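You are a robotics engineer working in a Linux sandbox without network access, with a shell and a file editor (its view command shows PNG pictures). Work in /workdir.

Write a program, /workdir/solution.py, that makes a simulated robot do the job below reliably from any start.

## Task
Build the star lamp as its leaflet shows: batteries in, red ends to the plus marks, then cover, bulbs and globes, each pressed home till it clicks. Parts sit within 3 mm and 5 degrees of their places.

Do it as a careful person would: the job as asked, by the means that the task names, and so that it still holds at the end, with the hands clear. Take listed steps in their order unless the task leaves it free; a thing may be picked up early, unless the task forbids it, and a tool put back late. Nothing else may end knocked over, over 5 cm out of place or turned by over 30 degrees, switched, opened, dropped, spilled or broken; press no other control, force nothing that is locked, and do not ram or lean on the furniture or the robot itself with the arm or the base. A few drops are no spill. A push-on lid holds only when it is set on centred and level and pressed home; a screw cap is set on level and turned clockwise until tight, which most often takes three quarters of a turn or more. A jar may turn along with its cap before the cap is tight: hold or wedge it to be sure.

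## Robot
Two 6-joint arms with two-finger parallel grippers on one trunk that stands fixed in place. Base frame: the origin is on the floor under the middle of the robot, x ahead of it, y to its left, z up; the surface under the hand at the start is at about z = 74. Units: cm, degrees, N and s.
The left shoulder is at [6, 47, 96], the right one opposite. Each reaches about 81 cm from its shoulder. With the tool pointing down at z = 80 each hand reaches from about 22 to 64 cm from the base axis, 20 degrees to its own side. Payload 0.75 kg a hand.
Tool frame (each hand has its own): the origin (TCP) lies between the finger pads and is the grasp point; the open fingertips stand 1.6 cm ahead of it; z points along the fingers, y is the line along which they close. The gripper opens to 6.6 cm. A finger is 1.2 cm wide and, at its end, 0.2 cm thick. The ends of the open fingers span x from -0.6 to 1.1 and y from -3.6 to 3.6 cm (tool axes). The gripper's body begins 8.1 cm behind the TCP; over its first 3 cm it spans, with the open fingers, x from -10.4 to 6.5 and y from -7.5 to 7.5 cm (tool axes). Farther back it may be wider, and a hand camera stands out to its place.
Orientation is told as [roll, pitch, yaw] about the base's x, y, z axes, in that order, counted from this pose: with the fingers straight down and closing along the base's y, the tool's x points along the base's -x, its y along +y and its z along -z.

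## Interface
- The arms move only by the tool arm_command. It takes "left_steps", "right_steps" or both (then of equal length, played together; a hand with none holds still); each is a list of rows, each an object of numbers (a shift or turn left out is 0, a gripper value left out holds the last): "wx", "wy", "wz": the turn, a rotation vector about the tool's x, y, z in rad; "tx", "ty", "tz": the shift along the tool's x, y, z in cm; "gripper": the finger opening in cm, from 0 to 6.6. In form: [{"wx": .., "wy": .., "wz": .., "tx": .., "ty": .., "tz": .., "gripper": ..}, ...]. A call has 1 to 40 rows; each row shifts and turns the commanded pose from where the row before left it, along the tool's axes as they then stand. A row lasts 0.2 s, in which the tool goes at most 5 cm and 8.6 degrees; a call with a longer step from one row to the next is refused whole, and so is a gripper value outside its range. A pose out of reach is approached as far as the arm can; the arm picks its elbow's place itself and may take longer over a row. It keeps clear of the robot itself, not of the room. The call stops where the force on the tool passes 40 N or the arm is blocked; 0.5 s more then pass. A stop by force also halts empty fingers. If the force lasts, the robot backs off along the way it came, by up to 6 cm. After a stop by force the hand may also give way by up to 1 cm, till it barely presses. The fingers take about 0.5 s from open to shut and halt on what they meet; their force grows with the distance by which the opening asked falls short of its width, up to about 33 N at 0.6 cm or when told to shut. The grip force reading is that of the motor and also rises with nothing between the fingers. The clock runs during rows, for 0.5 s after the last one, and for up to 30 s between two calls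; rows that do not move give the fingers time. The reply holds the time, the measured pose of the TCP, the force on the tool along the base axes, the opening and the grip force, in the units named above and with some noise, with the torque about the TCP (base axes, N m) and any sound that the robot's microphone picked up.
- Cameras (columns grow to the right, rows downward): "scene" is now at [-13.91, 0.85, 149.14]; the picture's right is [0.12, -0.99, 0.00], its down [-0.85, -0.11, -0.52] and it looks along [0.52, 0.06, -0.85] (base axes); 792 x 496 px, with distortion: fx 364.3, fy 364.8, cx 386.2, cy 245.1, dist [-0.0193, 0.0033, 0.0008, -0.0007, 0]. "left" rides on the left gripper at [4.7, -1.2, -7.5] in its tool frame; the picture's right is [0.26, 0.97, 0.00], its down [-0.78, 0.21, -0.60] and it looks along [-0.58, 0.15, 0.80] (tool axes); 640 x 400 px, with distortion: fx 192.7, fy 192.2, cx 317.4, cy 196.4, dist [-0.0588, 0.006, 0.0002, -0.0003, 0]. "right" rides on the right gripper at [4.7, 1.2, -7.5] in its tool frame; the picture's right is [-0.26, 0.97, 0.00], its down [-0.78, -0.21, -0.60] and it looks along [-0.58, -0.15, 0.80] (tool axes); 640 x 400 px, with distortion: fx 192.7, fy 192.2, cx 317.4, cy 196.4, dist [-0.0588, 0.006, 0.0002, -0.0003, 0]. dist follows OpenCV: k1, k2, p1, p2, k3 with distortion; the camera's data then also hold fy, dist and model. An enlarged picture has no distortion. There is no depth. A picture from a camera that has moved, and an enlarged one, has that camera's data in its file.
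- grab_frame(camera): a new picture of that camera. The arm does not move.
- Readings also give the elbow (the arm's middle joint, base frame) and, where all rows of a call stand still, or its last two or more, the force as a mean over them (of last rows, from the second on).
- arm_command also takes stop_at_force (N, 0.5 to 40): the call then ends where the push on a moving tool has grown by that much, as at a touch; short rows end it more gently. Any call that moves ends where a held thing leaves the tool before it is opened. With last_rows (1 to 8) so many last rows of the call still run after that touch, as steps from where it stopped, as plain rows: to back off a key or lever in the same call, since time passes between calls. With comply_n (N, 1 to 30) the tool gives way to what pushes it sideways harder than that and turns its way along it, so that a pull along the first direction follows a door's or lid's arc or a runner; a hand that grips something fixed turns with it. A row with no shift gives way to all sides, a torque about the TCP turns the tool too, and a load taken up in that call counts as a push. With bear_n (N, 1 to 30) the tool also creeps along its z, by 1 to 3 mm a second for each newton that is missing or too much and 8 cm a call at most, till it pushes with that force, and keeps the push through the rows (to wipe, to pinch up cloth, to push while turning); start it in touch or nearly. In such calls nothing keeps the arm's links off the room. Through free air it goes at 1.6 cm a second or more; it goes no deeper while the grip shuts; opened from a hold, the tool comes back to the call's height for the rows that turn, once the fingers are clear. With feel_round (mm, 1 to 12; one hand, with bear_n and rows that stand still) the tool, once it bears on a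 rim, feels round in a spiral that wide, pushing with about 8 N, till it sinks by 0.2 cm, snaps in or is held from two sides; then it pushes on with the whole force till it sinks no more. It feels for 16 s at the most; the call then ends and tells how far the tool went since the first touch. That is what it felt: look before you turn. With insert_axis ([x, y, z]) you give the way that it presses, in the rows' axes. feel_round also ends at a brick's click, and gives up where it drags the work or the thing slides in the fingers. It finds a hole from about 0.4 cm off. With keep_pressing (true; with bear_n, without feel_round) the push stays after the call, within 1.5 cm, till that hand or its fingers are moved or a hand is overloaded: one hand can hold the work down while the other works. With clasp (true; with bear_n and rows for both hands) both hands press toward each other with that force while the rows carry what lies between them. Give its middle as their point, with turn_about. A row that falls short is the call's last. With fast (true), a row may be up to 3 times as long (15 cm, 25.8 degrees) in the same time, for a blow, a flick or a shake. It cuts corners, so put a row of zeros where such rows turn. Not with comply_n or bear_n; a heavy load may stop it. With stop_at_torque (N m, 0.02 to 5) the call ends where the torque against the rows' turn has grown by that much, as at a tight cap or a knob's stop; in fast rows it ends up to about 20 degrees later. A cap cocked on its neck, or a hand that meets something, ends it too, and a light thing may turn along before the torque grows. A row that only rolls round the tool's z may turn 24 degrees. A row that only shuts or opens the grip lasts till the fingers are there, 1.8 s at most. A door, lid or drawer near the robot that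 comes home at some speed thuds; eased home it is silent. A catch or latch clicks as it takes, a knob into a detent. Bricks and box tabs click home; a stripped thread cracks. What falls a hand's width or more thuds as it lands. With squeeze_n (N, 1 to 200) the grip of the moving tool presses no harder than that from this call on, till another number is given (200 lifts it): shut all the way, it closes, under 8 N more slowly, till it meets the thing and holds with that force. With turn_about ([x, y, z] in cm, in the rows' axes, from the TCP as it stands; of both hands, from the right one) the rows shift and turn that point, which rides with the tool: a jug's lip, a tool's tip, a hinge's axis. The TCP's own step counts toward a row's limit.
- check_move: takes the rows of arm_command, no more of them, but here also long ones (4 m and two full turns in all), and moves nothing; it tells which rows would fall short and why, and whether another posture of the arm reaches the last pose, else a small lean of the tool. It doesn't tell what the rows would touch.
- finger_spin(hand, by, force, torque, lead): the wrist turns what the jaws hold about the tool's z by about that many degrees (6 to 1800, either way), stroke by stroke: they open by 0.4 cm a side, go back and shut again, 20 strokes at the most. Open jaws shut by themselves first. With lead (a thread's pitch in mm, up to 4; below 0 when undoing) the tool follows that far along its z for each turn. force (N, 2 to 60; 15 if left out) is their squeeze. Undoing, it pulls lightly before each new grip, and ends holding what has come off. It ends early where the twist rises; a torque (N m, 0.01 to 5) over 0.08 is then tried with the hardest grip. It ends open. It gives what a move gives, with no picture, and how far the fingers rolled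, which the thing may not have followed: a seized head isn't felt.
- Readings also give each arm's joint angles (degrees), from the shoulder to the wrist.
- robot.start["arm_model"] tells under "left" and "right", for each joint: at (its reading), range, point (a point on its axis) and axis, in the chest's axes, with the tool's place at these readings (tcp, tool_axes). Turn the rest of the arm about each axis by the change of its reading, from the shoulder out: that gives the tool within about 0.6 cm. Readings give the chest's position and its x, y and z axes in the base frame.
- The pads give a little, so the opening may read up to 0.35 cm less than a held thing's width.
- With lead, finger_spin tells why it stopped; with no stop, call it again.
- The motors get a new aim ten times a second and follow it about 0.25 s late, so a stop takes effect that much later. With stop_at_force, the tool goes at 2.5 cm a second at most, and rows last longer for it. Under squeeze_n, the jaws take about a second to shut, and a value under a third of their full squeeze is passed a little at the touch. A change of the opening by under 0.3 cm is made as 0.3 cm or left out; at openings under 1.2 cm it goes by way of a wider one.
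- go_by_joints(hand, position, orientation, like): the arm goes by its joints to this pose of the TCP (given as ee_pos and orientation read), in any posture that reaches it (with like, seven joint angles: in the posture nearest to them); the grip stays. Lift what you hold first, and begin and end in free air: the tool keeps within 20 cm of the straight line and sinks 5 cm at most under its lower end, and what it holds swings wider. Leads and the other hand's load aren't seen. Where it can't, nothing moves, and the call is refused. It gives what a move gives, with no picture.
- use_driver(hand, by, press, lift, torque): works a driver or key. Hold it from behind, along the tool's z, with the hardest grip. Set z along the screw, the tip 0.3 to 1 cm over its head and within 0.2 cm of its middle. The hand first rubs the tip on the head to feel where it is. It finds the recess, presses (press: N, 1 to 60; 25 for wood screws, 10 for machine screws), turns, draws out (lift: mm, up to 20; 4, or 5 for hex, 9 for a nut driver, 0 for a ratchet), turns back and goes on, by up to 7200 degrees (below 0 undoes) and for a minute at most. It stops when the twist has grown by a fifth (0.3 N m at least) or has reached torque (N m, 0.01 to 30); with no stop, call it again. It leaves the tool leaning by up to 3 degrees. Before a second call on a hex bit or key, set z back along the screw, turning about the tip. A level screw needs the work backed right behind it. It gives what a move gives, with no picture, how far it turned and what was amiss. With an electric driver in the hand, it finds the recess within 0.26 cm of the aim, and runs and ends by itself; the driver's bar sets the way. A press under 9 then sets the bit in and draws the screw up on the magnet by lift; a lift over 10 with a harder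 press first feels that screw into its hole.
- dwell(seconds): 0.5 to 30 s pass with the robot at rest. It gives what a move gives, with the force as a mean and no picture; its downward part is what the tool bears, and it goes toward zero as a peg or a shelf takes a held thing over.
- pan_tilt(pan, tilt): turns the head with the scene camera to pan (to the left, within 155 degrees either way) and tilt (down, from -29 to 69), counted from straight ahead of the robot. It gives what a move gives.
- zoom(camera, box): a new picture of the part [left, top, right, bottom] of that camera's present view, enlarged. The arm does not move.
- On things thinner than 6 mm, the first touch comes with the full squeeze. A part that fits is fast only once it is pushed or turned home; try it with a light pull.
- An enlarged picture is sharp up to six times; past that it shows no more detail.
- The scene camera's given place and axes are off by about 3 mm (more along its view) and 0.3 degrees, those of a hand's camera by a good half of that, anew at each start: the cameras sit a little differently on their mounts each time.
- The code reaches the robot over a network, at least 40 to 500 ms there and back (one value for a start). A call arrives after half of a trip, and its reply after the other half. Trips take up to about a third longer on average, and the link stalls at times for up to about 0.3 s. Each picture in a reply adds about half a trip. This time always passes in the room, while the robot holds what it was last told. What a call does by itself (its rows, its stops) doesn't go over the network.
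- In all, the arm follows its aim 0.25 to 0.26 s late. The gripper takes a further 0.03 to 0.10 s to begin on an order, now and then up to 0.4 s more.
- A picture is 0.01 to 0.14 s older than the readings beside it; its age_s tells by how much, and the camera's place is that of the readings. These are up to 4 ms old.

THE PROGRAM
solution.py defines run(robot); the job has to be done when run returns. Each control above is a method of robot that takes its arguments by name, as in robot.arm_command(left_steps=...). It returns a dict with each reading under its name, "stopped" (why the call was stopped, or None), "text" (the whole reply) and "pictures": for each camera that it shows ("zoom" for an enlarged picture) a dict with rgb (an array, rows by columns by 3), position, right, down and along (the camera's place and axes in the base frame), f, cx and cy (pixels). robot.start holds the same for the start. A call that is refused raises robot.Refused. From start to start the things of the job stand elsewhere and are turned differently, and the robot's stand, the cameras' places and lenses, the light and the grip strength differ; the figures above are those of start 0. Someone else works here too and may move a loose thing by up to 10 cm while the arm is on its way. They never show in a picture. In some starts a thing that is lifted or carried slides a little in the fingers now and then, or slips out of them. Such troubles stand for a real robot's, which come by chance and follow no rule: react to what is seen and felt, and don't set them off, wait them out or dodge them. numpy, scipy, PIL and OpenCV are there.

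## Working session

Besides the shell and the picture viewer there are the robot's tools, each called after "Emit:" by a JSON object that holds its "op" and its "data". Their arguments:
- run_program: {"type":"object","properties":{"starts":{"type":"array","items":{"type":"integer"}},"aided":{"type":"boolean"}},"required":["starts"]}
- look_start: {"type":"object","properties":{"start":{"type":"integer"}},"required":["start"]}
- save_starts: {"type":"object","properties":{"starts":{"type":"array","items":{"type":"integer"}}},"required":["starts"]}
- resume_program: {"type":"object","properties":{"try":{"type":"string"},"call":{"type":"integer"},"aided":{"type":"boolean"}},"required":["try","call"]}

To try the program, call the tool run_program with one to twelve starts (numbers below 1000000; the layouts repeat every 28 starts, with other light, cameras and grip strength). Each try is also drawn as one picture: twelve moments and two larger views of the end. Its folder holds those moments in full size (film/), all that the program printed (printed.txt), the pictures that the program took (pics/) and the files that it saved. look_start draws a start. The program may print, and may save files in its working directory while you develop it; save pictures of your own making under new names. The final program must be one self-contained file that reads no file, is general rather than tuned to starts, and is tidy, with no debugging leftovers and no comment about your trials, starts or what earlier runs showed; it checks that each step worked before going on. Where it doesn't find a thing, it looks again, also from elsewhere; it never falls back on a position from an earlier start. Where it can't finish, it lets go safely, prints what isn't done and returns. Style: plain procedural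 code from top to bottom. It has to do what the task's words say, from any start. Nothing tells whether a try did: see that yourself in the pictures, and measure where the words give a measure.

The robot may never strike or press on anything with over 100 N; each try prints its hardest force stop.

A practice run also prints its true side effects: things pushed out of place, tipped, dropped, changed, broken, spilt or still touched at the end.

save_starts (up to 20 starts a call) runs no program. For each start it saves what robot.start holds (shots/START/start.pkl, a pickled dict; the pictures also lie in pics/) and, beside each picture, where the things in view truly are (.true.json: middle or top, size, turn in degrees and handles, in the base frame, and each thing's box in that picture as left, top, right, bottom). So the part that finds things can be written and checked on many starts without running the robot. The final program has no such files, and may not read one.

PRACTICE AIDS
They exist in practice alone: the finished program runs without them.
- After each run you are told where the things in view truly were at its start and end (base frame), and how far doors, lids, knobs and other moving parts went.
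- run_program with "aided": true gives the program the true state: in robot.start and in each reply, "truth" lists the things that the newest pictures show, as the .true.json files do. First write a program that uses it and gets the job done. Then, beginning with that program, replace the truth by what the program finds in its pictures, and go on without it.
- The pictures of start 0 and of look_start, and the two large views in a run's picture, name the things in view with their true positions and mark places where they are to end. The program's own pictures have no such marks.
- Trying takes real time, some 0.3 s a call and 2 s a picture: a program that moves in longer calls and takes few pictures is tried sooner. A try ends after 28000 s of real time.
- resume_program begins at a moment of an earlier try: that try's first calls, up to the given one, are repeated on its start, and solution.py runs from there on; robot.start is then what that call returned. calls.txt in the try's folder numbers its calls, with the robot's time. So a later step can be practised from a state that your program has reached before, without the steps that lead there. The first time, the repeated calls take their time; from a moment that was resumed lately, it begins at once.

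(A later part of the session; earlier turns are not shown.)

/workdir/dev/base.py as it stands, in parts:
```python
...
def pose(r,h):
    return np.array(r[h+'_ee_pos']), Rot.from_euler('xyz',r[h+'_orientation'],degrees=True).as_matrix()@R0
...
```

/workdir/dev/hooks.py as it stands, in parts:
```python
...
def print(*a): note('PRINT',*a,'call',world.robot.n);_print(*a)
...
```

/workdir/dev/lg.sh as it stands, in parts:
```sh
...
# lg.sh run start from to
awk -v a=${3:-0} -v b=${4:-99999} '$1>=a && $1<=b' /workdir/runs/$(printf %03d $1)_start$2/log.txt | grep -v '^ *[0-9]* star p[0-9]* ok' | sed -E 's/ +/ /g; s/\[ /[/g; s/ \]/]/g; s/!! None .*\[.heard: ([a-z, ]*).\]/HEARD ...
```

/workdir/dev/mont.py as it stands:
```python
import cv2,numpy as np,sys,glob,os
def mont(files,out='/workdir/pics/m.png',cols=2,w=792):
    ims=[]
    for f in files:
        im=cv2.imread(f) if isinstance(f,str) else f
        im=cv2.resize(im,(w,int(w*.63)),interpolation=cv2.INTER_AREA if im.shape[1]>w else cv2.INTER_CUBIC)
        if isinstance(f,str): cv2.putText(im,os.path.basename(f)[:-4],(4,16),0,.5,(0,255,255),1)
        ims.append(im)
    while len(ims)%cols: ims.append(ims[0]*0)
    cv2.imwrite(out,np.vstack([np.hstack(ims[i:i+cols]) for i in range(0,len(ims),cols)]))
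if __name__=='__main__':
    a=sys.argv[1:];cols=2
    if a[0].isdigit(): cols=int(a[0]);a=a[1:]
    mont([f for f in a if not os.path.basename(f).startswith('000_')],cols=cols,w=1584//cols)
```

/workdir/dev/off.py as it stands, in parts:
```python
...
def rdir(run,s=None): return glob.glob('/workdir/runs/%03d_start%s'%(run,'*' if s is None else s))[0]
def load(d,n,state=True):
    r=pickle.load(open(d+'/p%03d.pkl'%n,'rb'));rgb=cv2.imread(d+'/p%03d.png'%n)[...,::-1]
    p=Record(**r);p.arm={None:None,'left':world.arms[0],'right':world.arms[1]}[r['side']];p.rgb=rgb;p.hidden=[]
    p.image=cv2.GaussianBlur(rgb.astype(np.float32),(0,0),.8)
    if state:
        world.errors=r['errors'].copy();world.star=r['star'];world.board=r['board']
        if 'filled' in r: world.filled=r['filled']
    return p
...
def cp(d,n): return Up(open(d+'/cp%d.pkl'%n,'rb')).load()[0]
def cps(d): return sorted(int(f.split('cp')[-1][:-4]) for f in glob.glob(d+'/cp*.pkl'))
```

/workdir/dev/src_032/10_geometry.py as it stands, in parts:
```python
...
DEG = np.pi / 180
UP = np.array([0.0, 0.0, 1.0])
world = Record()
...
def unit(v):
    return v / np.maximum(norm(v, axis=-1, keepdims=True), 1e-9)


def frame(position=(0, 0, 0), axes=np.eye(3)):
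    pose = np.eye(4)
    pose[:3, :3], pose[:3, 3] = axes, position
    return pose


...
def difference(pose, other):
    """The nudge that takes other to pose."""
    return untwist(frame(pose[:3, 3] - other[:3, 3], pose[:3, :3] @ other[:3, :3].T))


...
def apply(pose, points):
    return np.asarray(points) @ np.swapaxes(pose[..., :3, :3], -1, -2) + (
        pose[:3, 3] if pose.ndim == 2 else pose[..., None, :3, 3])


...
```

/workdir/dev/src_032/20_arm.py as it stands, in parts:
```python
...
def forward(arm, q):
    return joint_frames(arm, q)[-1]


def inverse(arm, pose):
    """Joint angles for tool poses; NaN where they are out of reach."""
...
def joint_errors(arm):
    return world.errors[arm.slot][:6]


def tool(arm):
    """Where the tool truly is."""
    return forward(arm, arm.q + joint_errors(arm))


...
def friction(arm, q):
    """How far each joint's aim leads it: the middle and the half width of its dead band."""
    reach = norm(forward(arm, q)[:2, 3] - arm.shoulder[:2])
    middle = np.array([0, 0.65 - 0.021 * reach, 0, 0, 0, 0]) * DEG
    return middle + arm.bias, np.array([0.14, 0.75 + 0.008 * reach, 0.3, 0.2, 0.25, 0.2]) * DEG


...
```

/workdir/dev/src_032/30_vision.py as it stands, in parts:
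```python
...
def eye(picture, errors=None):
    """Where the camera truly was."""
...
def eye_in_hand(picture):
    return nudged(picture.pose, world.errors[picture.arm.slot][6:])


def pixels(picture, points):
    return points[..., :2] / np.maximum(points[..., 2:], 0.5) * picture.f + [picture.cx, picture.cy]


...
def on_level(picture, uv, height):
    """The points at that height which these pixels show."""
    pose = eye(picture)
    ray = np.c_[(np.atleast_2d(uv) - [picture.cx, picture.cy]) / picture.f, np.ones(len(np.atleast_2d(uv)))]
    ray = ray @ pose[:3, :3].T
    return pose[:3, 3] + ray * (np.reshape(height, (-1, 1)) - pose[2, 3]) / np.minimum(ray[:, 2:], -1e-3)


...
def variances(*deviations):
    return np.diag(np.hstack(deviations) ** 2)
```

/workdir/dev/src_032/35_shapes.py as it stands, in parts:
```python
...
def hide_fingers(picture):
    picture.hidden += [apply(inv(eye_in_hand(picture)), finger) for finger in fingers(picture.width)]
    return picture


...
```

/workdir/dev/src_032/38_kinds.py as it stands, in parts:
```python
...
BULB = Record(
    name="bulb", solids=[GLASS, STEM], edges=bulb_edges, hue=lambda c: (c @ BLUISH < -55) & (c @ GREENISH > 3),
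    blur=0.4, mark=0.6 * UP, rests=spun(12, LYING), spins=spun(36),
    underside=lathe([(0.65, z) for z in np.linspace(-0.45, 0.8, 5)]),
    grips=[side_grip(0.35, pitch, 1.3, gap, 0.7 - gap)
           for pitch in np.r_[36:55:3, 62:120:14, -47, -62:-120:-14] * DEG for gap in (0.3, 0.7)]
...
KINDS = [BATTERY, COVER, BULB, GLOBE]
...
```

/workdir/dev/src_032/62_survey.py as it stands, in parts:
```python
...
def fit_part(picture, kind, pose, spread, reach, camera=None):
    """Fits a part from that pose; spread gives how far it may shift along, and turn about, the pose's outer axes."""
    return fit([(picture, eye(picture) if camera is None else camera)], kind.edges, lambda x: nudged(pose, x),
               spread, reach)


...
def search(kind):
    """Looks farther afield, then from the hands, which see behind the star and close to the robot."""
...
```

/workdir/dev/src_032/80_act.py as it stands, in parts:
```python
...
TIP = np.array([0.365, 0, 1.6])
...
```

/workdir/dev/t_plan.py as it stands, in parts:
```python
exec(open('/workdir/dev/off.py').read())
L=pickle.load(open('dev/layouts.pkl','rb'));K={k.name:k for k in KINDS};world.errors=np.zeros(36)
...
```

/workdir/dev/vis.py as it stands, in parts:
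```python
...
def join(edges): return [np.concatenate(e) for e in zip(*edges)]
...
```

View /workdir/pics/m.png

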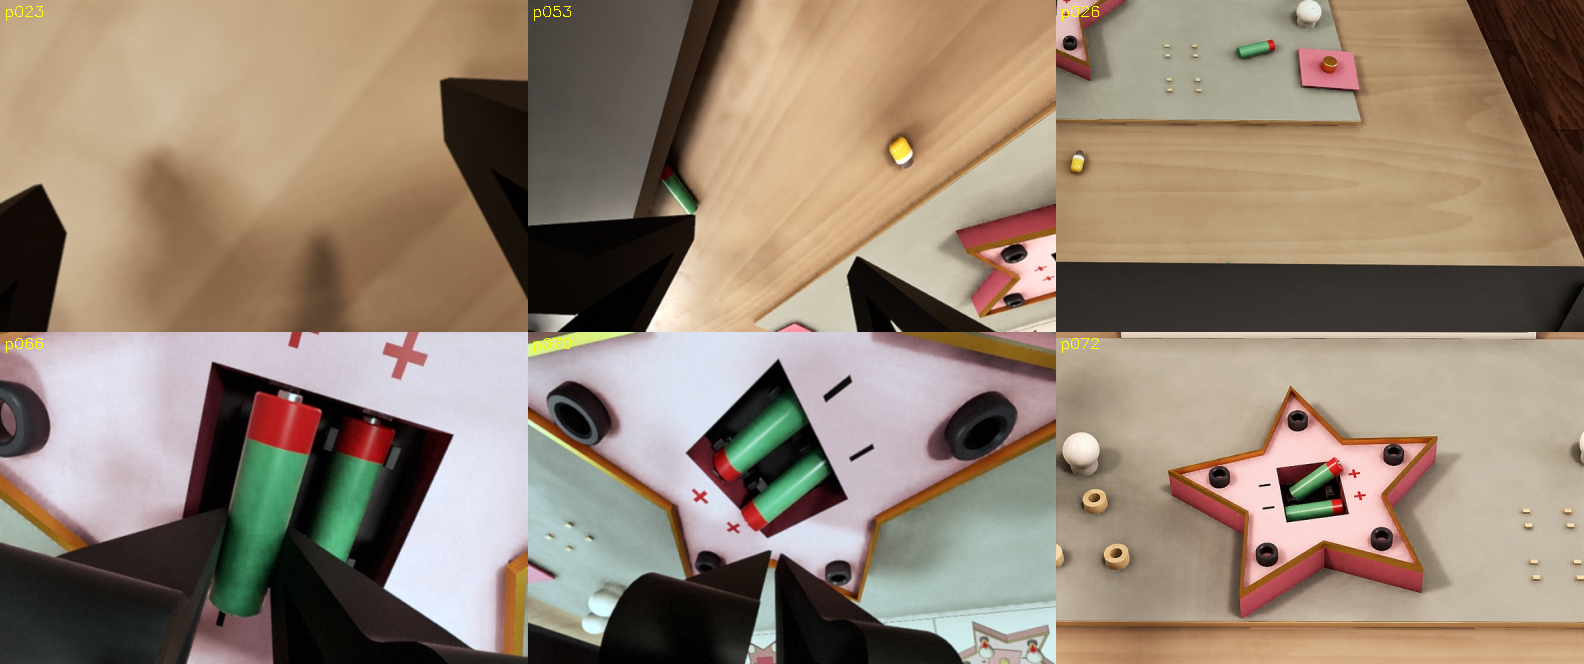

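```bash
cd /workdir; cat > /tmp/t.py <<'EOF'
exec(open('/workdir/dev/off.py').read())
d=rdir(32,32)
for n in range(127,140):
    try: w=cp(d,n)
    except: continue
    a=w['arms'][0];world.errors=w['errors'];print(n,int(w['t']),apply(tool(a),TIP),a.force,a.width,(a.aim-a.q-a.bias)/DEG,a.q[1:3]/DEG)
import re
for run in (32,):
  for d in sorted(glob.glob('runs/%03d_start*'%run)):
    L=open(d+'/log.txt').read().split('\n')
    for i,l in enumerate(L):
        if 'INSERT battery' in l:
            j=max(k for k in range(i) if ' down' in L[k]);h=max(k for k in range(i) if ' held' in L[k]);print(d[-2:],' '.join(l.split()[3:4]),l.split()[-3],re.sub(' +',' ',L[j])[5:60],'|',re.sub(' +',' ',L[h])[10:])
EOF
python /tmp/t.py; python - <<'EOF'
import cv2,numpy as np
ims=[]
for f in ('032_start32/p031','032_start47/p037','032_start32/p068'):
    im=cv2.imread('/workdir/runs/'+f+'.png');im=(255*(im/255.)**0.6).astype(np.uint8);cv2.imwrite('/tmp/%s.png'%f[-4:],im)
EOF
python dev/mont.py 2 /tmp/p031.png /tmp/p037.png
```

```text
127 291 [30.25 27.81 77.89] [-4.4, 6.2, 2.2] 6.59 [-0.16  0.56 -0.16  0.03  0.21  0.04] [ 23.3  117.13]
129 293 [30.34 27.8  77.87] [-3.4, 5.3, 2.4] 3.01 [-0.09  0.79 -0.2  -0.17  0.28  0.2 ] [ 23.38 117.07]
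130 295 [30.08 27.79 76.38] [-0.4, -0.9, 4.2] 3.01 [ 0.06  0.87  0.33  0.08 -0.08 -0.29] [ 25.15 117.88]
131 297 [30.21 27.93 76.08] [0.7, -0.7, 4.3] 3.01 [-0.24  1.03  0.32  0.35 -0.18 -0.56] [ 25.61 117.9 ]
132 298 [30.15 28.   75.75] [0.5, 0.1, 3.8] 3.01 [-0.16  1.02  0.22 -0.15 -0.39  0.2 ] [ 26.18 117.99]
133 300 [29.94 27.87 74.95] [-4.4, 5.5, 3.8] 3.01 [ 0.01  0.76 -0.03  0.2  -0.44  0.13] [ 27.51 117.85]
134 302 [30.13 27.91 74.18] [-4.1, 2.7, 4.5] 3.01 [-0.02  0.85 -0.02  0.34 -0.27 -0.29] [ 28.72 117.74]
135 303 [30.17 27.88 74.1 ] [-3.2, 4.5, 14.6] 3.04 [-0.19  1.35  0.09  0.19 -0.56 -0.54] [ 28.83 117.78]
136 305 [30.19 27.87 74.09] [-7.8, 9.3, 22.6] 3.06 [-0.14  1.79 -0.04  0.16 -1.04 -0.57] [ 28.88 117.73]
138 308 [29.92 27.78 74.1 ] [-2.3, 1.2, 6.5] 1.3 [-0.22  0.03  0.03  0.3   0.05 -0.31] [ 28.91 117.7 ]
139 309 [29.9  27.77 74.11] [-2.6, 2.1, 2.7] 1.9 [-0.24  0.03  0.07  0.41 -0.02 -0.4 ] [ 28.91 117.67]
30 OK right down6 [ 0.17 0.17 0.27 0.5 -0.42 0.03] [-14.4, -10.2, 6 | p25 [0.34 0. 1.19] [-0.02 0. 0.02 0.12 1.03 -0.36] 1.32
30 RESTS right down8 [ 0.06 -0.04 0.11 -0.08 -0.16 -0.14] [-9.0, -10.2 | p30 [ 0.62 -0.02 1.23] [ 0.07 -0.02 -0.06 0.09 1.04 -0.4 ] 1.32
31 OK right down7 [ 0.08 0.03 0.17 0.08 -0.25 0.26] [-14.9, -14.2,  | p29 [0.59 0.05 1.25] [ 0.01 0.05 -0.02 0.01 -0.42 -0.08] 1.29
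31 RESTS right down7 [ 0.03 -0.02 0.19 -0.03 -0.08 0.16] [-12.6, -12.7 | p34 [0.65 0.01 1.17] [ 0.09 0.01 -0.22 -0.28 -1.49 0.48] 1.29
32 RESTS right down7 [ 0.09 0.12 0.14 0.28 -0.14 0.03] [-4.8, -3.9, 7. | p29 [ 1.07 -0.03 1.88] [-0.18 -0.03 0.29 -0.13 -1.15 0.28] 1.31
32 MISS left down5 [ 0.17 -0.08 0.58 -0.14 -0.43 -0.28] [-2.9, 3.8,  | p54 [ 1.35 -0.01 1.18] [ 0.17 -0.01 -0.28 -0.14 1.35 0.66] 1.3
32 MISS left down9 [ 0.04 -0.12 0.47 -0.24 -0.18 0.08] [-9.5, 7.8, 1 | p57 [1.25 0.05 1.3 ] [ 0.06 0.05 -0.16 -0.1 -0.1 0.52] 1.31
32 MISS left down9 [ 0.29 -0.03 0.44 -0.15 -0.2 -0.35] [-14.9, 15.1, | p60 [ 1.29 -0.01 1.16] [ 0.11 -0.01 -0.3 -0.17 2.76 0.81] 1.3
32 MISS left down7 [-0.14 -0.11 0.59 -0.25 0.16 0.3 ] [-8.7, 6.1, 10 | p63 [1.27 0.01 1.11] [ 0.09 0.01 -0.35 -0.07 5.04 0.31] 1.3
32 RESTS left down11 [ 0.12 -0.26 0.16 -0.26 -0.15 0.34] [-5.4, 4.2,  | p66 [1.1 0.04 1.34] [-0.09 0.04 -0.12 -0.21 1.65 0.9 ] 1.3
33 OK right down8 [ 0.03 -0.07 0.01 0.16 -0.04 0.25] [-15.5, -12.2, | p29 [ 0.44 -0.05 1.52] [-0.23 -0.05 0.23 -0.05 -0.28 0.1 ] 1.29
33 RESTS right down9 [ 0.09 -0.02 0.09 -0.08 -0.28 0.23] [-5.8, -5.5,  | p34 [ 1.04 -0.05 1.85] [-0.21 -0.05 0.32 0.08 -1.34 -0.29] 1.29
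35 OK right down9 [ 0.15 0.04 0.23 0.18 -0.11 -0.11] [-9.5, -8.9, 7 | p25 [0.54 0.03 1.24] [ 0.03 0.03 0. 0.03 -0.01 -0.17] 1.3
35 OK right down13 [ 0.07 0.1 0.23 0.33 -0.17 0. ] [-1.9, -3.3, 7.2 | p30 [-0.44 0.04 1.32] [-0. 0.04 0.02 -0. 0.17 -0.07] 1.3
44 OK right down8 [ 0.03 -0. 0.02 0.06 0.02 0.21] [-11.7, -7.6, 7.2 | p25 [0.6 0.03 1.07] [ 0.04 0.03 -0.15 0.11 3.09 -0.54] 1.31
44 RESTS right down5 [ 0.05 -0.02 0.09 -0.02 -0.08 0.07] [-8.1, -6.3,  | p30 [ 0.98 -0.01 1.77] [-0.15 -0.01 0.42 -0.06 -1.69 0.13] 1.31
45 RESTS right down8 [ 0.03 0.01 0.09 -0.06 0.09 -0.08] [-15.5, -12.4, | p25 [ 0.58 -0.01 1.55] [ 0.01 -0.01 0.42 0.01 -1.57 -0.09] 1.3
45 MISS right down5 [ 0.26 0.23 1.22 0.47 -0.54 -0.04] [4.3, 2.1, 6.6 | p34 [ 0.3 -0.04 1.58] [-0.14 -0.04 0.28 -0.06 -0.7 0.13] 1.3
45 OK right down9 [ 0.1 0.02 0.23 0.08 -0.15 -0.08] [-14.6, -12.4,  | p37 [0.56 0.01 1.25] [ 0.12 0.01 -0.06 0.05 1.25 -0.14] 1.3
47 OK left down8 [ 0.12 -0.08 0.11 -0.03 -0.3 0.17] [-15.1, 11.1,  | p35 [ 0.51 -0.02 1.09] [ 0.19 -0.02 -0.14 -0.06 -0.46 0.18] 1.28
```

View /workdir/pics/m.png

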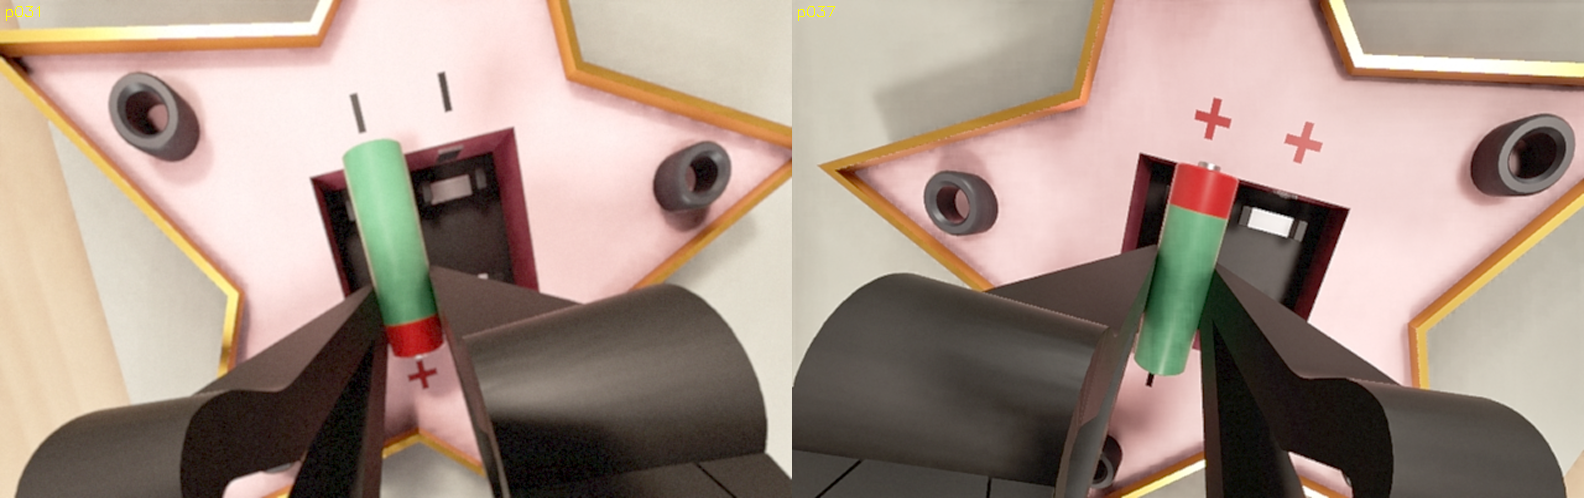

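```bash
cd /workdir; cat > dev/t_desc.py <<'EOF'
exec(open('/workdir/dev/off.py').read())
import re
run=int(sys.argv[1]);want=sys.argv[2]
for d in sorted(glob.glob('runs/%03d_start*'%run)):
    if len(sys.argv)>3 and d.split('start')[1] not in sys.argv[3:]: continue
    have=set(cps(d))
    for l in open(d+'/log.txt'):
        m=re.search(r'INSERT (\w+) (\w+).*call (\d+) (\w+)',l)
        if not m or m[1]!=want: continue
        n=int(m[3])+4;out=[];last=None
        while n in have:
            w=cp(d,n);a=[x for x in w['arms'] if x.side==m[4]][0];world.errors=w['errors']
            if w.get('H') is None: break
            h=difference(tool(a)@w['P'].in_hand,w['H'])[2]
            if a.width>w['P'].width+.2 or (last is not None and h>last+.6): break
            out.append('%.2f/%d'%(h,round(a.force[2])));last=h;n+=1
            if not a.held: break
        print(d[-2:],m[2][0],' '.join(out[2:]).replace('0.','.'))
EOF
python dev/t_desc.py 32 battery; python dev/t_desc.py 32 bulb 31 44 35; python dev/t_desc.py 32 globe 31 35
```

```text
30 O 2.50/3 1.77/2 1.09/4 .48/2 .34/5 .29/5 .27/7 -.10/8
30 R 2.65/2 2.27/2 1.69/4 .87/2 .37/5 .29/8 .26/9 .15/10 .12/11 .11/11 .11/12 .10/15 .07/16 .06/10
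31 O 2.30/1 1.69/4 1.16/3 .53/3 .34/6 .21/7 .21/7 .17/10 -.14/9
31 R 2.75/3 1.91/2
32 R 2.59/3 2.17/1 1.67/3 1.12/2 .59/3 .26/3 .19/5 .14/7 .14/11 .14/14 .14/17 .14/6
32 M 2.40/3 1.72/3 1.13/3 .68/3 .62/7 .58/10
32 M 2.60/2 2.26/3 1.83/2 1.69/3 1.34/2 .95/2 .83/6 .49/3 .47/7 .47/10
32 M 2.40/2 2.03/3 1.59/2 1.18/3 .84/3 .61/6 .60/7 .49/8 .47/8 .44/9
32 M 2.33/3 1.89/2 1.32/2 .89/5 .68/4 .59/11 .59/9 .59/10
32 R 2.78/2 2.29/3 1.71/2 1.37/4 1.35/5 .99/6 .98/4 .67/5 .57/5 .56/4 .19/6 .15/8 .16/9 .14/12 .12/16 .12/16 .11/7
33 O 1.98/1 2.30/3 1.62/2 1.13/3 1.00/5 .78/3 .63/2 .21/2 .13/5 .01/8 -.32/7 -.46/11
33 R 2.42/-1 2.13/2 1.61/1 1.35/4 .93/2 .78/4 .62/3 .36/2 .11/3 .09/4 -.01/9 -.04/11 -.06/15 -.03/4
35 O 2.19/2 2.27/2 1.86/2 1.57/4 1.24/3 .51/3 .40/5 .35/6 .26/8 .25/6 .23/8 -.18/8
35 O 2.08/2 2.40/1 2.67/-4 2.44/0 2.44/2 1.79/3 1.73/1 1.34/2 1.31/2 .91/3 .86/3 .69/3 .51/4 .50/3 .33/6 .25/6 .23/7 .06/6
44 O 2.49/2 1.95/3 1.57/3 1.05/3 .61/4 .50/5 .41/8 .39/8 .02/7
44 R 2.35/0 2.17/2 1.85/3 1.34/3 .77/3 .28/3 .09/5 .05/10 .01/12 -.11/13 -.11/4
45 R 2.51/1 2.18/2 1.85/3 1.58/4 1.19/3 .81/3 .63/3 .31/4 .09/3 -.02/9 -.05/13 -.06/16 -.07/5
45 M 2.40/2 1.90/2 1.72/1 1.75/2 1.27/4 1.26/6 1.22/7
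45 O 2.25/2 2.26/3 1.87/3 1.39/3 .95/2 .56/2 .45/4 .40/5 .26/8 .24/6 .23/8 -.12/6
47 O 2.64/2 2.26/3 1.66/4 1.08/2 .51/3 .37/6 .35/6 .17/7 .13/4 .11/6 -.17/7
31 O 1.39/4 .83/4 .67/6 .26/4 .10/6 .10/6 .08/14 -.01/16
31 M 1.12/2 1.10/4 .55/2 .38/4 .36/7 .40/10
31 O 1.37/2 .99/3 .31/2 -.20/4 -.23/12 -.31/16
31 O 1.34/3 .86/4 .61/5 .40/5 .12/4 .08/8 .07/14 -.02/17
31 R 1.21/3 .80/4 .45/5 .40/8 .40/10 -.10/11 -.08/7
31 M 1.15/3 1.14/4 .83/3 .73/4 .59/5 .70/5 .54/6 .55/7 .54/7
31 M 1.61/-4 1.42/3 1.25/3 1.14/2 1.02/3 .81/2 .78/3 .75/7
31 M 1.27/3 .82/4 .79/5 .78/8
31 M 1.14/4 1.00/3 .63/4 .57/7 .57/10
31 M 1.30/2 .96/-5 .64/5 .64/6 .63/9
31 M 1.04/4 1.09/3 .88/3 .52/3 .51/4 .52/6
31 O 1.14/3 .74/3 .53/4 .29/3 .17/4 .14/3 .04/6 -.11/9
35 M 1.35/2 1.25/1 1.74/-5 1.31/3 1.04/4 .64/4 .69/8 .68/11
35 O 1.24/3 .99/3 .77/3 .47/4 .23/4 .21/4 .18/5 .16/12 .07/16
35 O 1.35/3 .78/4 .50/4 .17/4 .16/6 .13/7 .12/11 .12/15 .03/15
35 O 1.43/3 1.14/4 .84/4 .49/4 .37/6 .35/6 .35/9 .35/12 .35/12 .23/14
35 O 1.13/4 .70/4 .42/5 .13/3 .08/5 .02/13 -.05/16
35 M 1.34/4 1.06/3 .74/4 .78/6 .79/7
35 O 1.36/4 .98/3 .59/4 .10/3 .07/6 .04/11 -.04/13
44 O 1.35/3 1.09/4 .87/3 .55/4 .19/4 .18/4 .16/9 .12/12 .05/14
44 R 1.41/3 .73/3 .36/4 .05/5 -.00/10 -.09/13 -.22/15 -.23/9
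44 M 1.22/3 .87/4 .71/4 .66/6 .65/8
44 O 1.21/3 .80/3 .36/6 .19/4 .18/6 .17/7 .10/12 -.11/14
44 M 1.23/2 .89/3 .46/2 .44/5 .42/8
44 O 1.20/2 .91/4 .65/2 .32/3 .16/3 .11/3 -.03/6 -.17/11
44 O 1.15/3 .76/4 .41/4 .31/5 .30/7 .31/8 -.18/9 -.19/13 -.27/14
31 O 3.25/4 2.32/3 1.65/0 1.59/3 1.18/2
31 O 3.13/1 2.01/2 1.94/1 1.43/3 1.16/3
31 R 2.67/2 3.03/0 2.35/3 1.95/2 1.67/3 1.06/2 .67/4 .13/3 .01/2 -.16/13 -.16/15 -.16/14 -.13/5
31 O 3.08/3 2.25/4 1.86/4 1.53/3 1.22/3 .78/3 .76/6 .08/4 -.00/11 -.03/16 -.14/17
31 O 2.96/1 2.85/2 2.45/4 1.84/3 1.36/3 1.00/3 .77/2 .34/4 .34/4 .20/6 .24/-4 .20/4 .03/12 -.01/16 -.11/17
35 O 3.29/3 2.44/3 1.97/3 1.48/3 .89/2 .22/2 .15/6 .14/9 .13/14 .01/17
35 O 3.14/2 2.45/4 1.89/4 1.49/3 1.16/3 .75/4 .37/4 .04/6 .02/12 -.08/12
35 R 3.20/3 2.36/4 1.89/3 1.10/1 1.20/-3 .91/0 .56/1 .33/4 .07/3 .04/11 .02/13 -.05/16 -.04/9
35 O 3.12/5 2.21/3 1.64/2 1.66/2 1.14/3 .70/3 .27/3 .14/4 .15/2 .11/8 .12/13 .04/13
35 O 3.11/2 2.21/4 1.93/3 1.38/4 1.35/3 .75/4 .39/4 .09/5 .10/12 .05/13 .01/17
```

```bash
cd /workdir; cat > dev/t_held.py <<'EOF'
exec(open('/workdir/dev/off.py').read())
import re
def cases(run):
  out=[]
  for d in sorted(glob.glob('runs/%03d_start*'%run)):
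    have=set(cps(d));held=[]
    for l in open(d+'/log.txt'):
        if ' PLAN ' in l: held=[]
        m=re.search(r'held p(\d+)',l)
        if m: held.append(int(m[1]))
        m=re.search(r'INSERT (\w+) (\w+).*call (\d+) (\w+)',l)
        if not m: continue
        n=int(m[3])+4;S=[]
        while n in have:
            w=cp(d,n);a=[x for x in w['arms'] if x.side==m[4]][0];world.errors=w['errors']
            if w.get('H') is None or a.width>w['P'].width+.2: break
            S.append((tool(a),a.force[2],bool(a.held)));P=w['P'];H=w['H'];n+=1
        low=[s for s in S[2:] if s[1]>=5 and s[2]]
        T=(low[min(1,len(low)-1)] if low else min(S,key=lambda s:s[0][2,3]))[0]
        out.append(Record(d=d,kind=P.kind,res=m[2],side=m[4],pics=(held[0],held[-1]),T=T,H=H,old=P.in_hand,gripped=P.gripped,snap=S[-1][0]))
  return out
def pic(c,i):
    p=load(c.d,c.pics[i]);return hide_fingers(p),forward(p.arm,p.q+joint_errors(p.arm))
def cov(v,along,across,kind):
    C=variances([across]*3,0.02,kind.sway,0.02);C[:3,:3]+=(along**2-across**2)*np.outer(v,v);return C
def new(c):
    k=c.kind;p,T=pic(c,0);C=cov(T[2,:3],0.02,0.2,k)
    a=fit_part(p,k,c.gripped,C,0.03*p.f,eye_in_hand(p))
    p,T=pic(c,1);los=unit(a.pose[:3,3]-eye_in_hand(p)[:3,3])
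    b=fit_part(p,k,a.pose,cov(los,0.02,0.1,k),0.02*p.f,eye_in_hand(p))
    p,T=pic(c,0);a2=fit_part(p,k,c.gripped,cov(los,0.02,0.2,k),0.03*p.f,eye_in_hand(p))
    p,T=pic(c,1);b2=fit_part(p,k,a2.pose,cov(los,0.02,0.1,k),0.02*p.f,eye_in_hand(p))
    return a,b,b2
if __name__=='__main__':
  C=cases(int(sys.argv[1]))
  for k in KINDS:
    R={n:[] for n in('old','grip','plane','los')};M=[]
    for c in C:
        if c.kind is not k: continue
        a,b,b2=new(c)
        for n,h in zip(R,(c.old,c.gripped,b.pose,b2.pose)):
            lead=(c.T@h)[:3,3]+k.lead*(c.T@h)[:3,2]-(c.H[:3,3]+k.lead*UP)
            fw=unit(c.T[:2,2]) if 0 else unit(np.cross(c.T[:3,1],UP)[:2]);e=[lead[:2]@fw,lead[:2]@c.T[:2,1],lead[2]]
            if c.res=='OK': R[n].append(e)
            elif k is BULB and n in('old','plane'): M.append((c.d[-2:],c.res[0],n,np.round(e,2).tolist()))
        if c.res=='OK': R.setdefault('moved',[]) if 0 else None
        c.x=b.x
    print(k.name,len(R['old']),'shift between pictures 90%%: %.2f max %.2f'%tuple(np.percentile([norm(c.x[:3]) for c in C if c.kind is k],[90,100])))
    for n in R: print('  ',n,'mean',np.mean(R[n],0),'sd',np.std(R[n],0))
    for a,b in zip(M[::2],M[1::2]): print('     ',*a,b[3])
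EOF
python dev/t_held.py 32
```

```text
battery 8 shift between pictures 90%: 0.08 max 0.11
   old mean [0.03 0.02 0.21] sd [0.1  0.09 0.21]
   grip mean [0.05 0.   0.19] sd [0.11 0.09 0.09]
   plane mean [0.02 0.03 0.19] sd [0.08 0.09 0.09]
   los mean [0.03 0.03 0.19] sd [0.08 0.09 0.09]
cover 3 shift between pictures 90%: 0.03 max 0.04
   old mean [ 0.01  0.02 -0.02] sd [0.06 0.03 0.02]
   grip mean [ 0.   -0.01  0.04] sd [0.05 0.04 0.02]
   plane mean [0.02 0.03 0.03] sd [0.06 0.03 0.02]
   los mean [0.02 0.03 0.03] sd [0.06 0.03 0.02]
bulb 28 shift between pictures 90%: 0.04 max 0.08
   old mean [-0.06  0.01  0.03] sd [0.06 0.07 0.14]
   grip mean [-0.1   0.    0.13] sd [0.09 0.06 0.16]
   plane mean [-0.09  0.01 -0.03] sd [0.09 0.07 0.15]
   los mean [-0.05  0.02  0.11] sd [0.07 0.06 0.15]
      31 M old [-0.12, 0.19, 0.4] [-0.07, 0.23, 0.61]
      31 R old [-0.23, -0.02, 0.4] [-0.2, -0.05, 0.6]
      31 M old [-0.21, -0.12, 0.55] [-0.21, -0.11, 0.48]
      31 M old [-0.24, -0.01, 0.75] [-0.24, -0.01, 0.64]
      31 M old [-0.24, 0.28, 0.78] [-0.24, 0.29, 0.65]
      31 M old [-0.16, -0.15, 0.57] [-0.16, -0.15, 0.45]
      31 M old [-0.22, 0.0, 0.63] [-0.24, -0.02, 0.47]
      31 M old [-0.56, 0.14, 0.52] [-0.53, 0.14, 0.69]
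      33 M old [-0.09, 0.21, 0.7] [-0.09, 0.2, 0.69]
      35 M old [-0.15, -0.17, 0.68] [-0.15, -0.17, 0.64]
      35 M old [-0.21, 0.23, 0.79] [-0.23, 0.21, 0.59]
      44 R old [0.13, 0.16, -0.0] [0.12, 0.17, -0.04]
      44 M old [-0.15, 0.12, 0.65] [-0.18, 0.14, 0.55]
      44 M old [-0.05, 0.07, 0.42] [-0.26, -0.04, 0.07]
globe 28 shift between pictures 90%: 0.04 max 0.27
   old mean [-0.01 -0.02  0.07] sd [0.09 0.06 0.15]
   grip mean [ 0.06 -0.04  0.1 ] sd [0.12 0.07 0.18]
   plane mean [-0.03 -0.02  0.09] sd [0.08 0.06 0.18]
   los mean [-0.02 -0.02  0.1 ] sd [0.08 0.06 0.17]
```

```bash
cd /workdir; cat > dev/t_steps.py <<'EOF'
exec(open('/workdir/dev/off.py').read())
import re
run,s=int(sys.argv[1]),sys.argv[2];d=rdir(run,s);have=set(cps(d))
for l in open(d+'/log.txt'):
    m=re.search(r'INSERT (\w+) (\w+).*call (\d+) (\w+)',l)
    if not m or m[3] not in sys.argv[3:]: continue
    print(re.sub(' +',' ',l).strip());n=int(m[3])+4;last=None
    while n in have:
        w=cp(d,n);a=[x for x in w['arms'] if x.side==m[4]][0];world.errors=w['errors']
        if w.get('H') is None: break
        k=w['P'].kind;T=tool(a)@w['P'].in_hand;e=T[:3,3]+k.lead*T[:3,2]-w['H'][:3,3]-k.lead*UP
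        want=inverse(a,frame(-e*[1,1,0])@w['H']@inv(w['P'].in_hand)) 
        mid,band=friction(a,a.q)
        print(' ',e,'%d'%a.force[2],'lead',((a.aim-a.q-mid)/band).round(1),'dq',((a.q-last)/DEG).round(1) if last is not None else (a.q/DEG).round());last=a.q;n+=1
EOF
grep "INSERT bulb" runs/032_start31/log.txt | cut -c1-90 | sed -n 6,12p; python dev/t_steps.py 32 31 $(grep "INSERT bulb" runs/032_start31/log.txt | sed -n '6,8p' | sed -E 's/.*call ([0-9]+).*/\1/') | sed -E 's/ +/ /g; s/\[ /[/g; s/\b0\.([0-9])/.\1/g'
```

```text
  742 INSERT bulb MISS [8. 0.] [0. 0.] call 380 right tilt 39
  760 INSERT bulb MISS [8. 0.] [0. 0.] call 395 right tilt 40
  773 INSERT bulb MISS [8. 0.] [0.16 0.  ] call 409 right tilt 39
  786 INSERT bulb MISS [8. 0.] [-0.16  0.  ] call 419 right tilt 40
  800 INSERT bulb MISS [8. 0.] [ 0.05 -0.15] call 430 right tilt 41
  815 INSERT bulb MISS [8. 0.] [0.05 0.15] call 441 right tilt 41
  859 INSERT bulb OK [8. 0.] [0. 0.] call 464 right tilt 38
742 INSERT bulb MISS [8. 0.] [0. 0.] call 380 right tilt 39
 [-.04 -.03 2. ] 2 lead [-1.3 1. .4 1.6 -.6 -1.5] dq [39. 56. 53. 20. 35. 149.]
 [-.11 -.01 1.53] 3 lead [-1.3 .9 -.3 1.5 -1.9 -2.7] dq [0. .5 -.2 .2 -.1 -.1]
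 [-.04 -.02 1.15] 2 lead [-1. .9 .9 1.1 -1.4 -1.9] dq [-0. .4 -0. .3 -.5 -.4]
 [.12 .1 1.14] 3 lead [-.8 1.2 1.6 .1 -1.2 -.7] dq [-0. .2 -0. .6 -.7 -.7]
 [.2 .06 .83] 3 lead [0. 1.2 1.1 .3 0. -1.2] dq [0. .3 .1 -.1 -.6 -.1]
 [.04 .1 .73] 4 lead [1. 1.2 .8 -3.1 1. 3.5] dq [-.1 0. .1 .8 .2 -1. ]
 [-.1 .09 .59] 4 lead [1.1 1.2 -0. -3.8 -.8 4.2] dq [.1 .1 0. -.1 .2 .2]
 [.07 .32 .7 ] 4 lead [-.1 1.2 -.1 -2.2 -.1 1.9] dq [.2 .2 -.3 -.3 -.7 .4]
 [-.02 .22 .54] 6 lead [-1.9 1.3 1.5 -.9 -.9 -.4] dq [-0. .1 0. -.2 .3 .3]
 [.01 .24 .55] 7 lead [-1.7 1.2 1.2 -2.8 -.6 1.5] dq [-0. -0. .1 .3 -.2 -.7]
 [.02 .25 .54] 7 lead [-1.7 1.4 1.5 -2.2 -1.9 2.3] dq [-0. .1 -.1 0. .1 0. ]
 [.09 .29 2.32] -4 lead [-.5 -.9 -.9 -3.6 2. 4.3] dq [-.1 -1.7 -0. -.4 1.3 .5]
760 INSERT bulb MISS [8. 0.] [0. 0.] call 395 right tilt 40
 [.18 -.01 2.18] -4 lead [-.6 -1. 1.7 -.1 -.3 1.5] dq [39. 56. 54. 21. 33. 148.]
 [.03 .12 1.26] 3 lead [.1 .4 3.4 -.1 -1.4 -1.1] dq [.1 1.1 -.5 .6 -.1 .1]
 [.05 .09 1.61] -4 lead [-.6 -.8 .8 .7 -.3 -1.9] dq [0. -.7 .8 -0. -.6 -.4]
 [-.05 .09 1.42] 3 lead [-1.5 1.2 -.1 .1 -.3 .5] dq [0. .1 .2 .3 -.1 -.6]
 [.04 .07 1.25] 2 lead [-1.1 1.2 -.8 -.5 -.8 1.5] dq [-.1 .3 -.2 -0. -.1 0. ]
 [.07 .08 1.14] 2 lead [-1.3 1.3 -.9 -.6 .4 .9] dq [0. 0. .3 .1 -.5 -0. ]
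 [-.04 .01 1.02] 2 lead [-1.1 1.3 -1.4 -.3 0. -.1] dq [-0. .1 -.1 -.1 .5 0. ]
 [-.04 .04 .81] 2 lead [-.7 1.2 -1.4 -1.8 -1.6 1.3] dq [-0. .3 -0. .6 -.2 -.6]
 [.07 .07 .78] 3 lead [.3 1.2 -.3 -2. -2.3 1.8] dq [-0. .2 -.3 -.1 -0. .1]
 [.12 .21 .75] 6 lead [.8 1.4 1. -2.7 -.5 2.1] dq [.1 .1 .2 .4 -.7 -.4]
 [-.16 .2 2.37] -4 lead [.2 -.5 -2.2 -2.2 -.1 4.2] dq [.1 -2. .6 -.7 1.6 .4]
773 INSERT bulb MISS [8. 0.] [.16 0. ] call 409 right tilt 39
 [-.09 .02 2.33] 2 lead [-2.7 1.5 -3.6 1.6 1.4 -1.3] dq [39. 56. 52. 21. 35. 148.]
 [.1 .1 1.89] 3 lead [-1. 1.2 -2.1 -2.3 .3 1.9] dq [-.2 .8 -.4 1.4 -.5 -1.3]
 [.24 -.08 1.27] 3 lead [-.2 .9 -.3 -1.1 -.9 1.6] dq [-.1 .8 -.5 -.4 0. .2]
 [.26 -.11 .82] 4 lead [1.8 .9 1.9 1.7 -2.2 -.9] dq [-0. .5 -.1 0. -.3 -0. ]
 [.32 -.02 .79] 4 lead [1.4 1.2 1.9 2.8 -2.2 -3.2] dq [.1 .1 0. .2 -.4 -.1]
 [.37 .06 .78] 7 lead [1.2 1.4 2.2 3.5 -2.5 -4.6] dq [0. .1 -.1 .1 -.2 0. ]
 [.29 -.01 1.84] -6 lead [1.2 -1.3 1.1 -.1 -1.2 .9] dq [-0. -.9 -.5 -1. 1.8 1. ]
```

```bash
cd /workdir; cat > /tmp/t.py <<'EOF'
exec(open('/workdir/dev/off.py').read())
d=rdir(32,47)
p=load(d,26);g=p.image.sum(-1);print(p.size)
for u in (50,300,550):
    v=np.argmin(np.diff(g[250:,u]))+250.5;print('scene edge',[on_level(p,(u,v),z)[0][[0,2]].round(1).tolist() for z in (74,80,81,82)])
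p=load(d,53);print(eye(p)[:3,3])
im=(255*(p.rgb[...,::-1]/255.)**0.5).astype(np.uint8).copy()
def ln(x,z,c):
    P=np.array([[x,y,z] for y in np.arange(-30,30,1.)]);L=apply(inv(eye(p)),P);uv=pixels(p,L[L[:,2]>1])
    for u in uv: cv2.circle(im,tuple(np.round(u).astype(int).tolist()),1,c,-1)
ln(18.3,81.5,(0,0,255));ln(18.3,74,(255,0,0));ln(16,74,(0,255,0))
cv2.imwrite('pics/a.png',im)
g=cv2.GaussianBlur(p.image.sum(-1),(0,0),1)
for v in (20,100,180):
    e=np.abs(np.diff(g[v,:330]));pk=[u for u in range(2,326) if e[u]>2.5 and e[u]==e[u-2:u+3].max()]
    print(v,[(u,[on_level(p,(u+.5,v),z)[0][0].round(1) for z in (74,78,81)]) for u in pk])
EOF
python /tmp/t.py | sed 's/np.float64//g'
```

```text
(792, 498)
scene edge [[21.4, 74.0], [18.8, 80.0], [18.3, 81.0], [17.9, 82.0]]
scene edge [[21.3, 74.0], [18.7, 80.0], [18.2, 81.0], [17.8, 82.0]]
scene edge [[21.2, 74.0], [18.6, 80.0], [18.1, 81.0], [17.7, 82.0]]
[19.65  7.13 96.74]
20 [(194, [(15.4), (16.1), (16.7)]), (224, [(16.7), (17.2), (17.6)]), (229, [(16.9), (17.4), (17.7)]), (233, [(17.1), (17.5), (17.9)]), (237, [(17.2), (17.7), (18.0)]), (249, [(17.8), (18.1), (18.3)]), (272, [(18.7), (18.9), (19.0)]), (314, [(20.5), (20.4), (20.2)]), (323, [(20.9), (20.7), (20.5)])]
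100 [(171, [(15.3), (16.1), (16.7)]), (197, [(16.6), (17.2), (17.6)]), (204, [(17.0), (17.5), (17.8)]), (219, [(17.8), (18.1), (18.3)]), (230, [(18.3), (18.5), (18.7)]), (264, [(20.0), (19.9), (19.9)]), (285, [(21.0), (20.8), (20.6)]), (305, [(22.0), (21.6), (21.3)]), (321, [(22.8), (22.2), (21.8)])]
180 [(149, [(15.3), (16.0), (16.6)]), (170, [(16.6), (17.1), (17.5)]), (188, [(17.7), (18.0), (18.3)]), (252, [(21.5), (21.2), (21.0)]), (260, [(22.0), (21.6), (21.3)]), (266, [(22.4), (21.9), (21.5)]), (273, [(22.8), (22.2), (21.8)]), (280, [(23.2), (22.6), (22.1)])]
```

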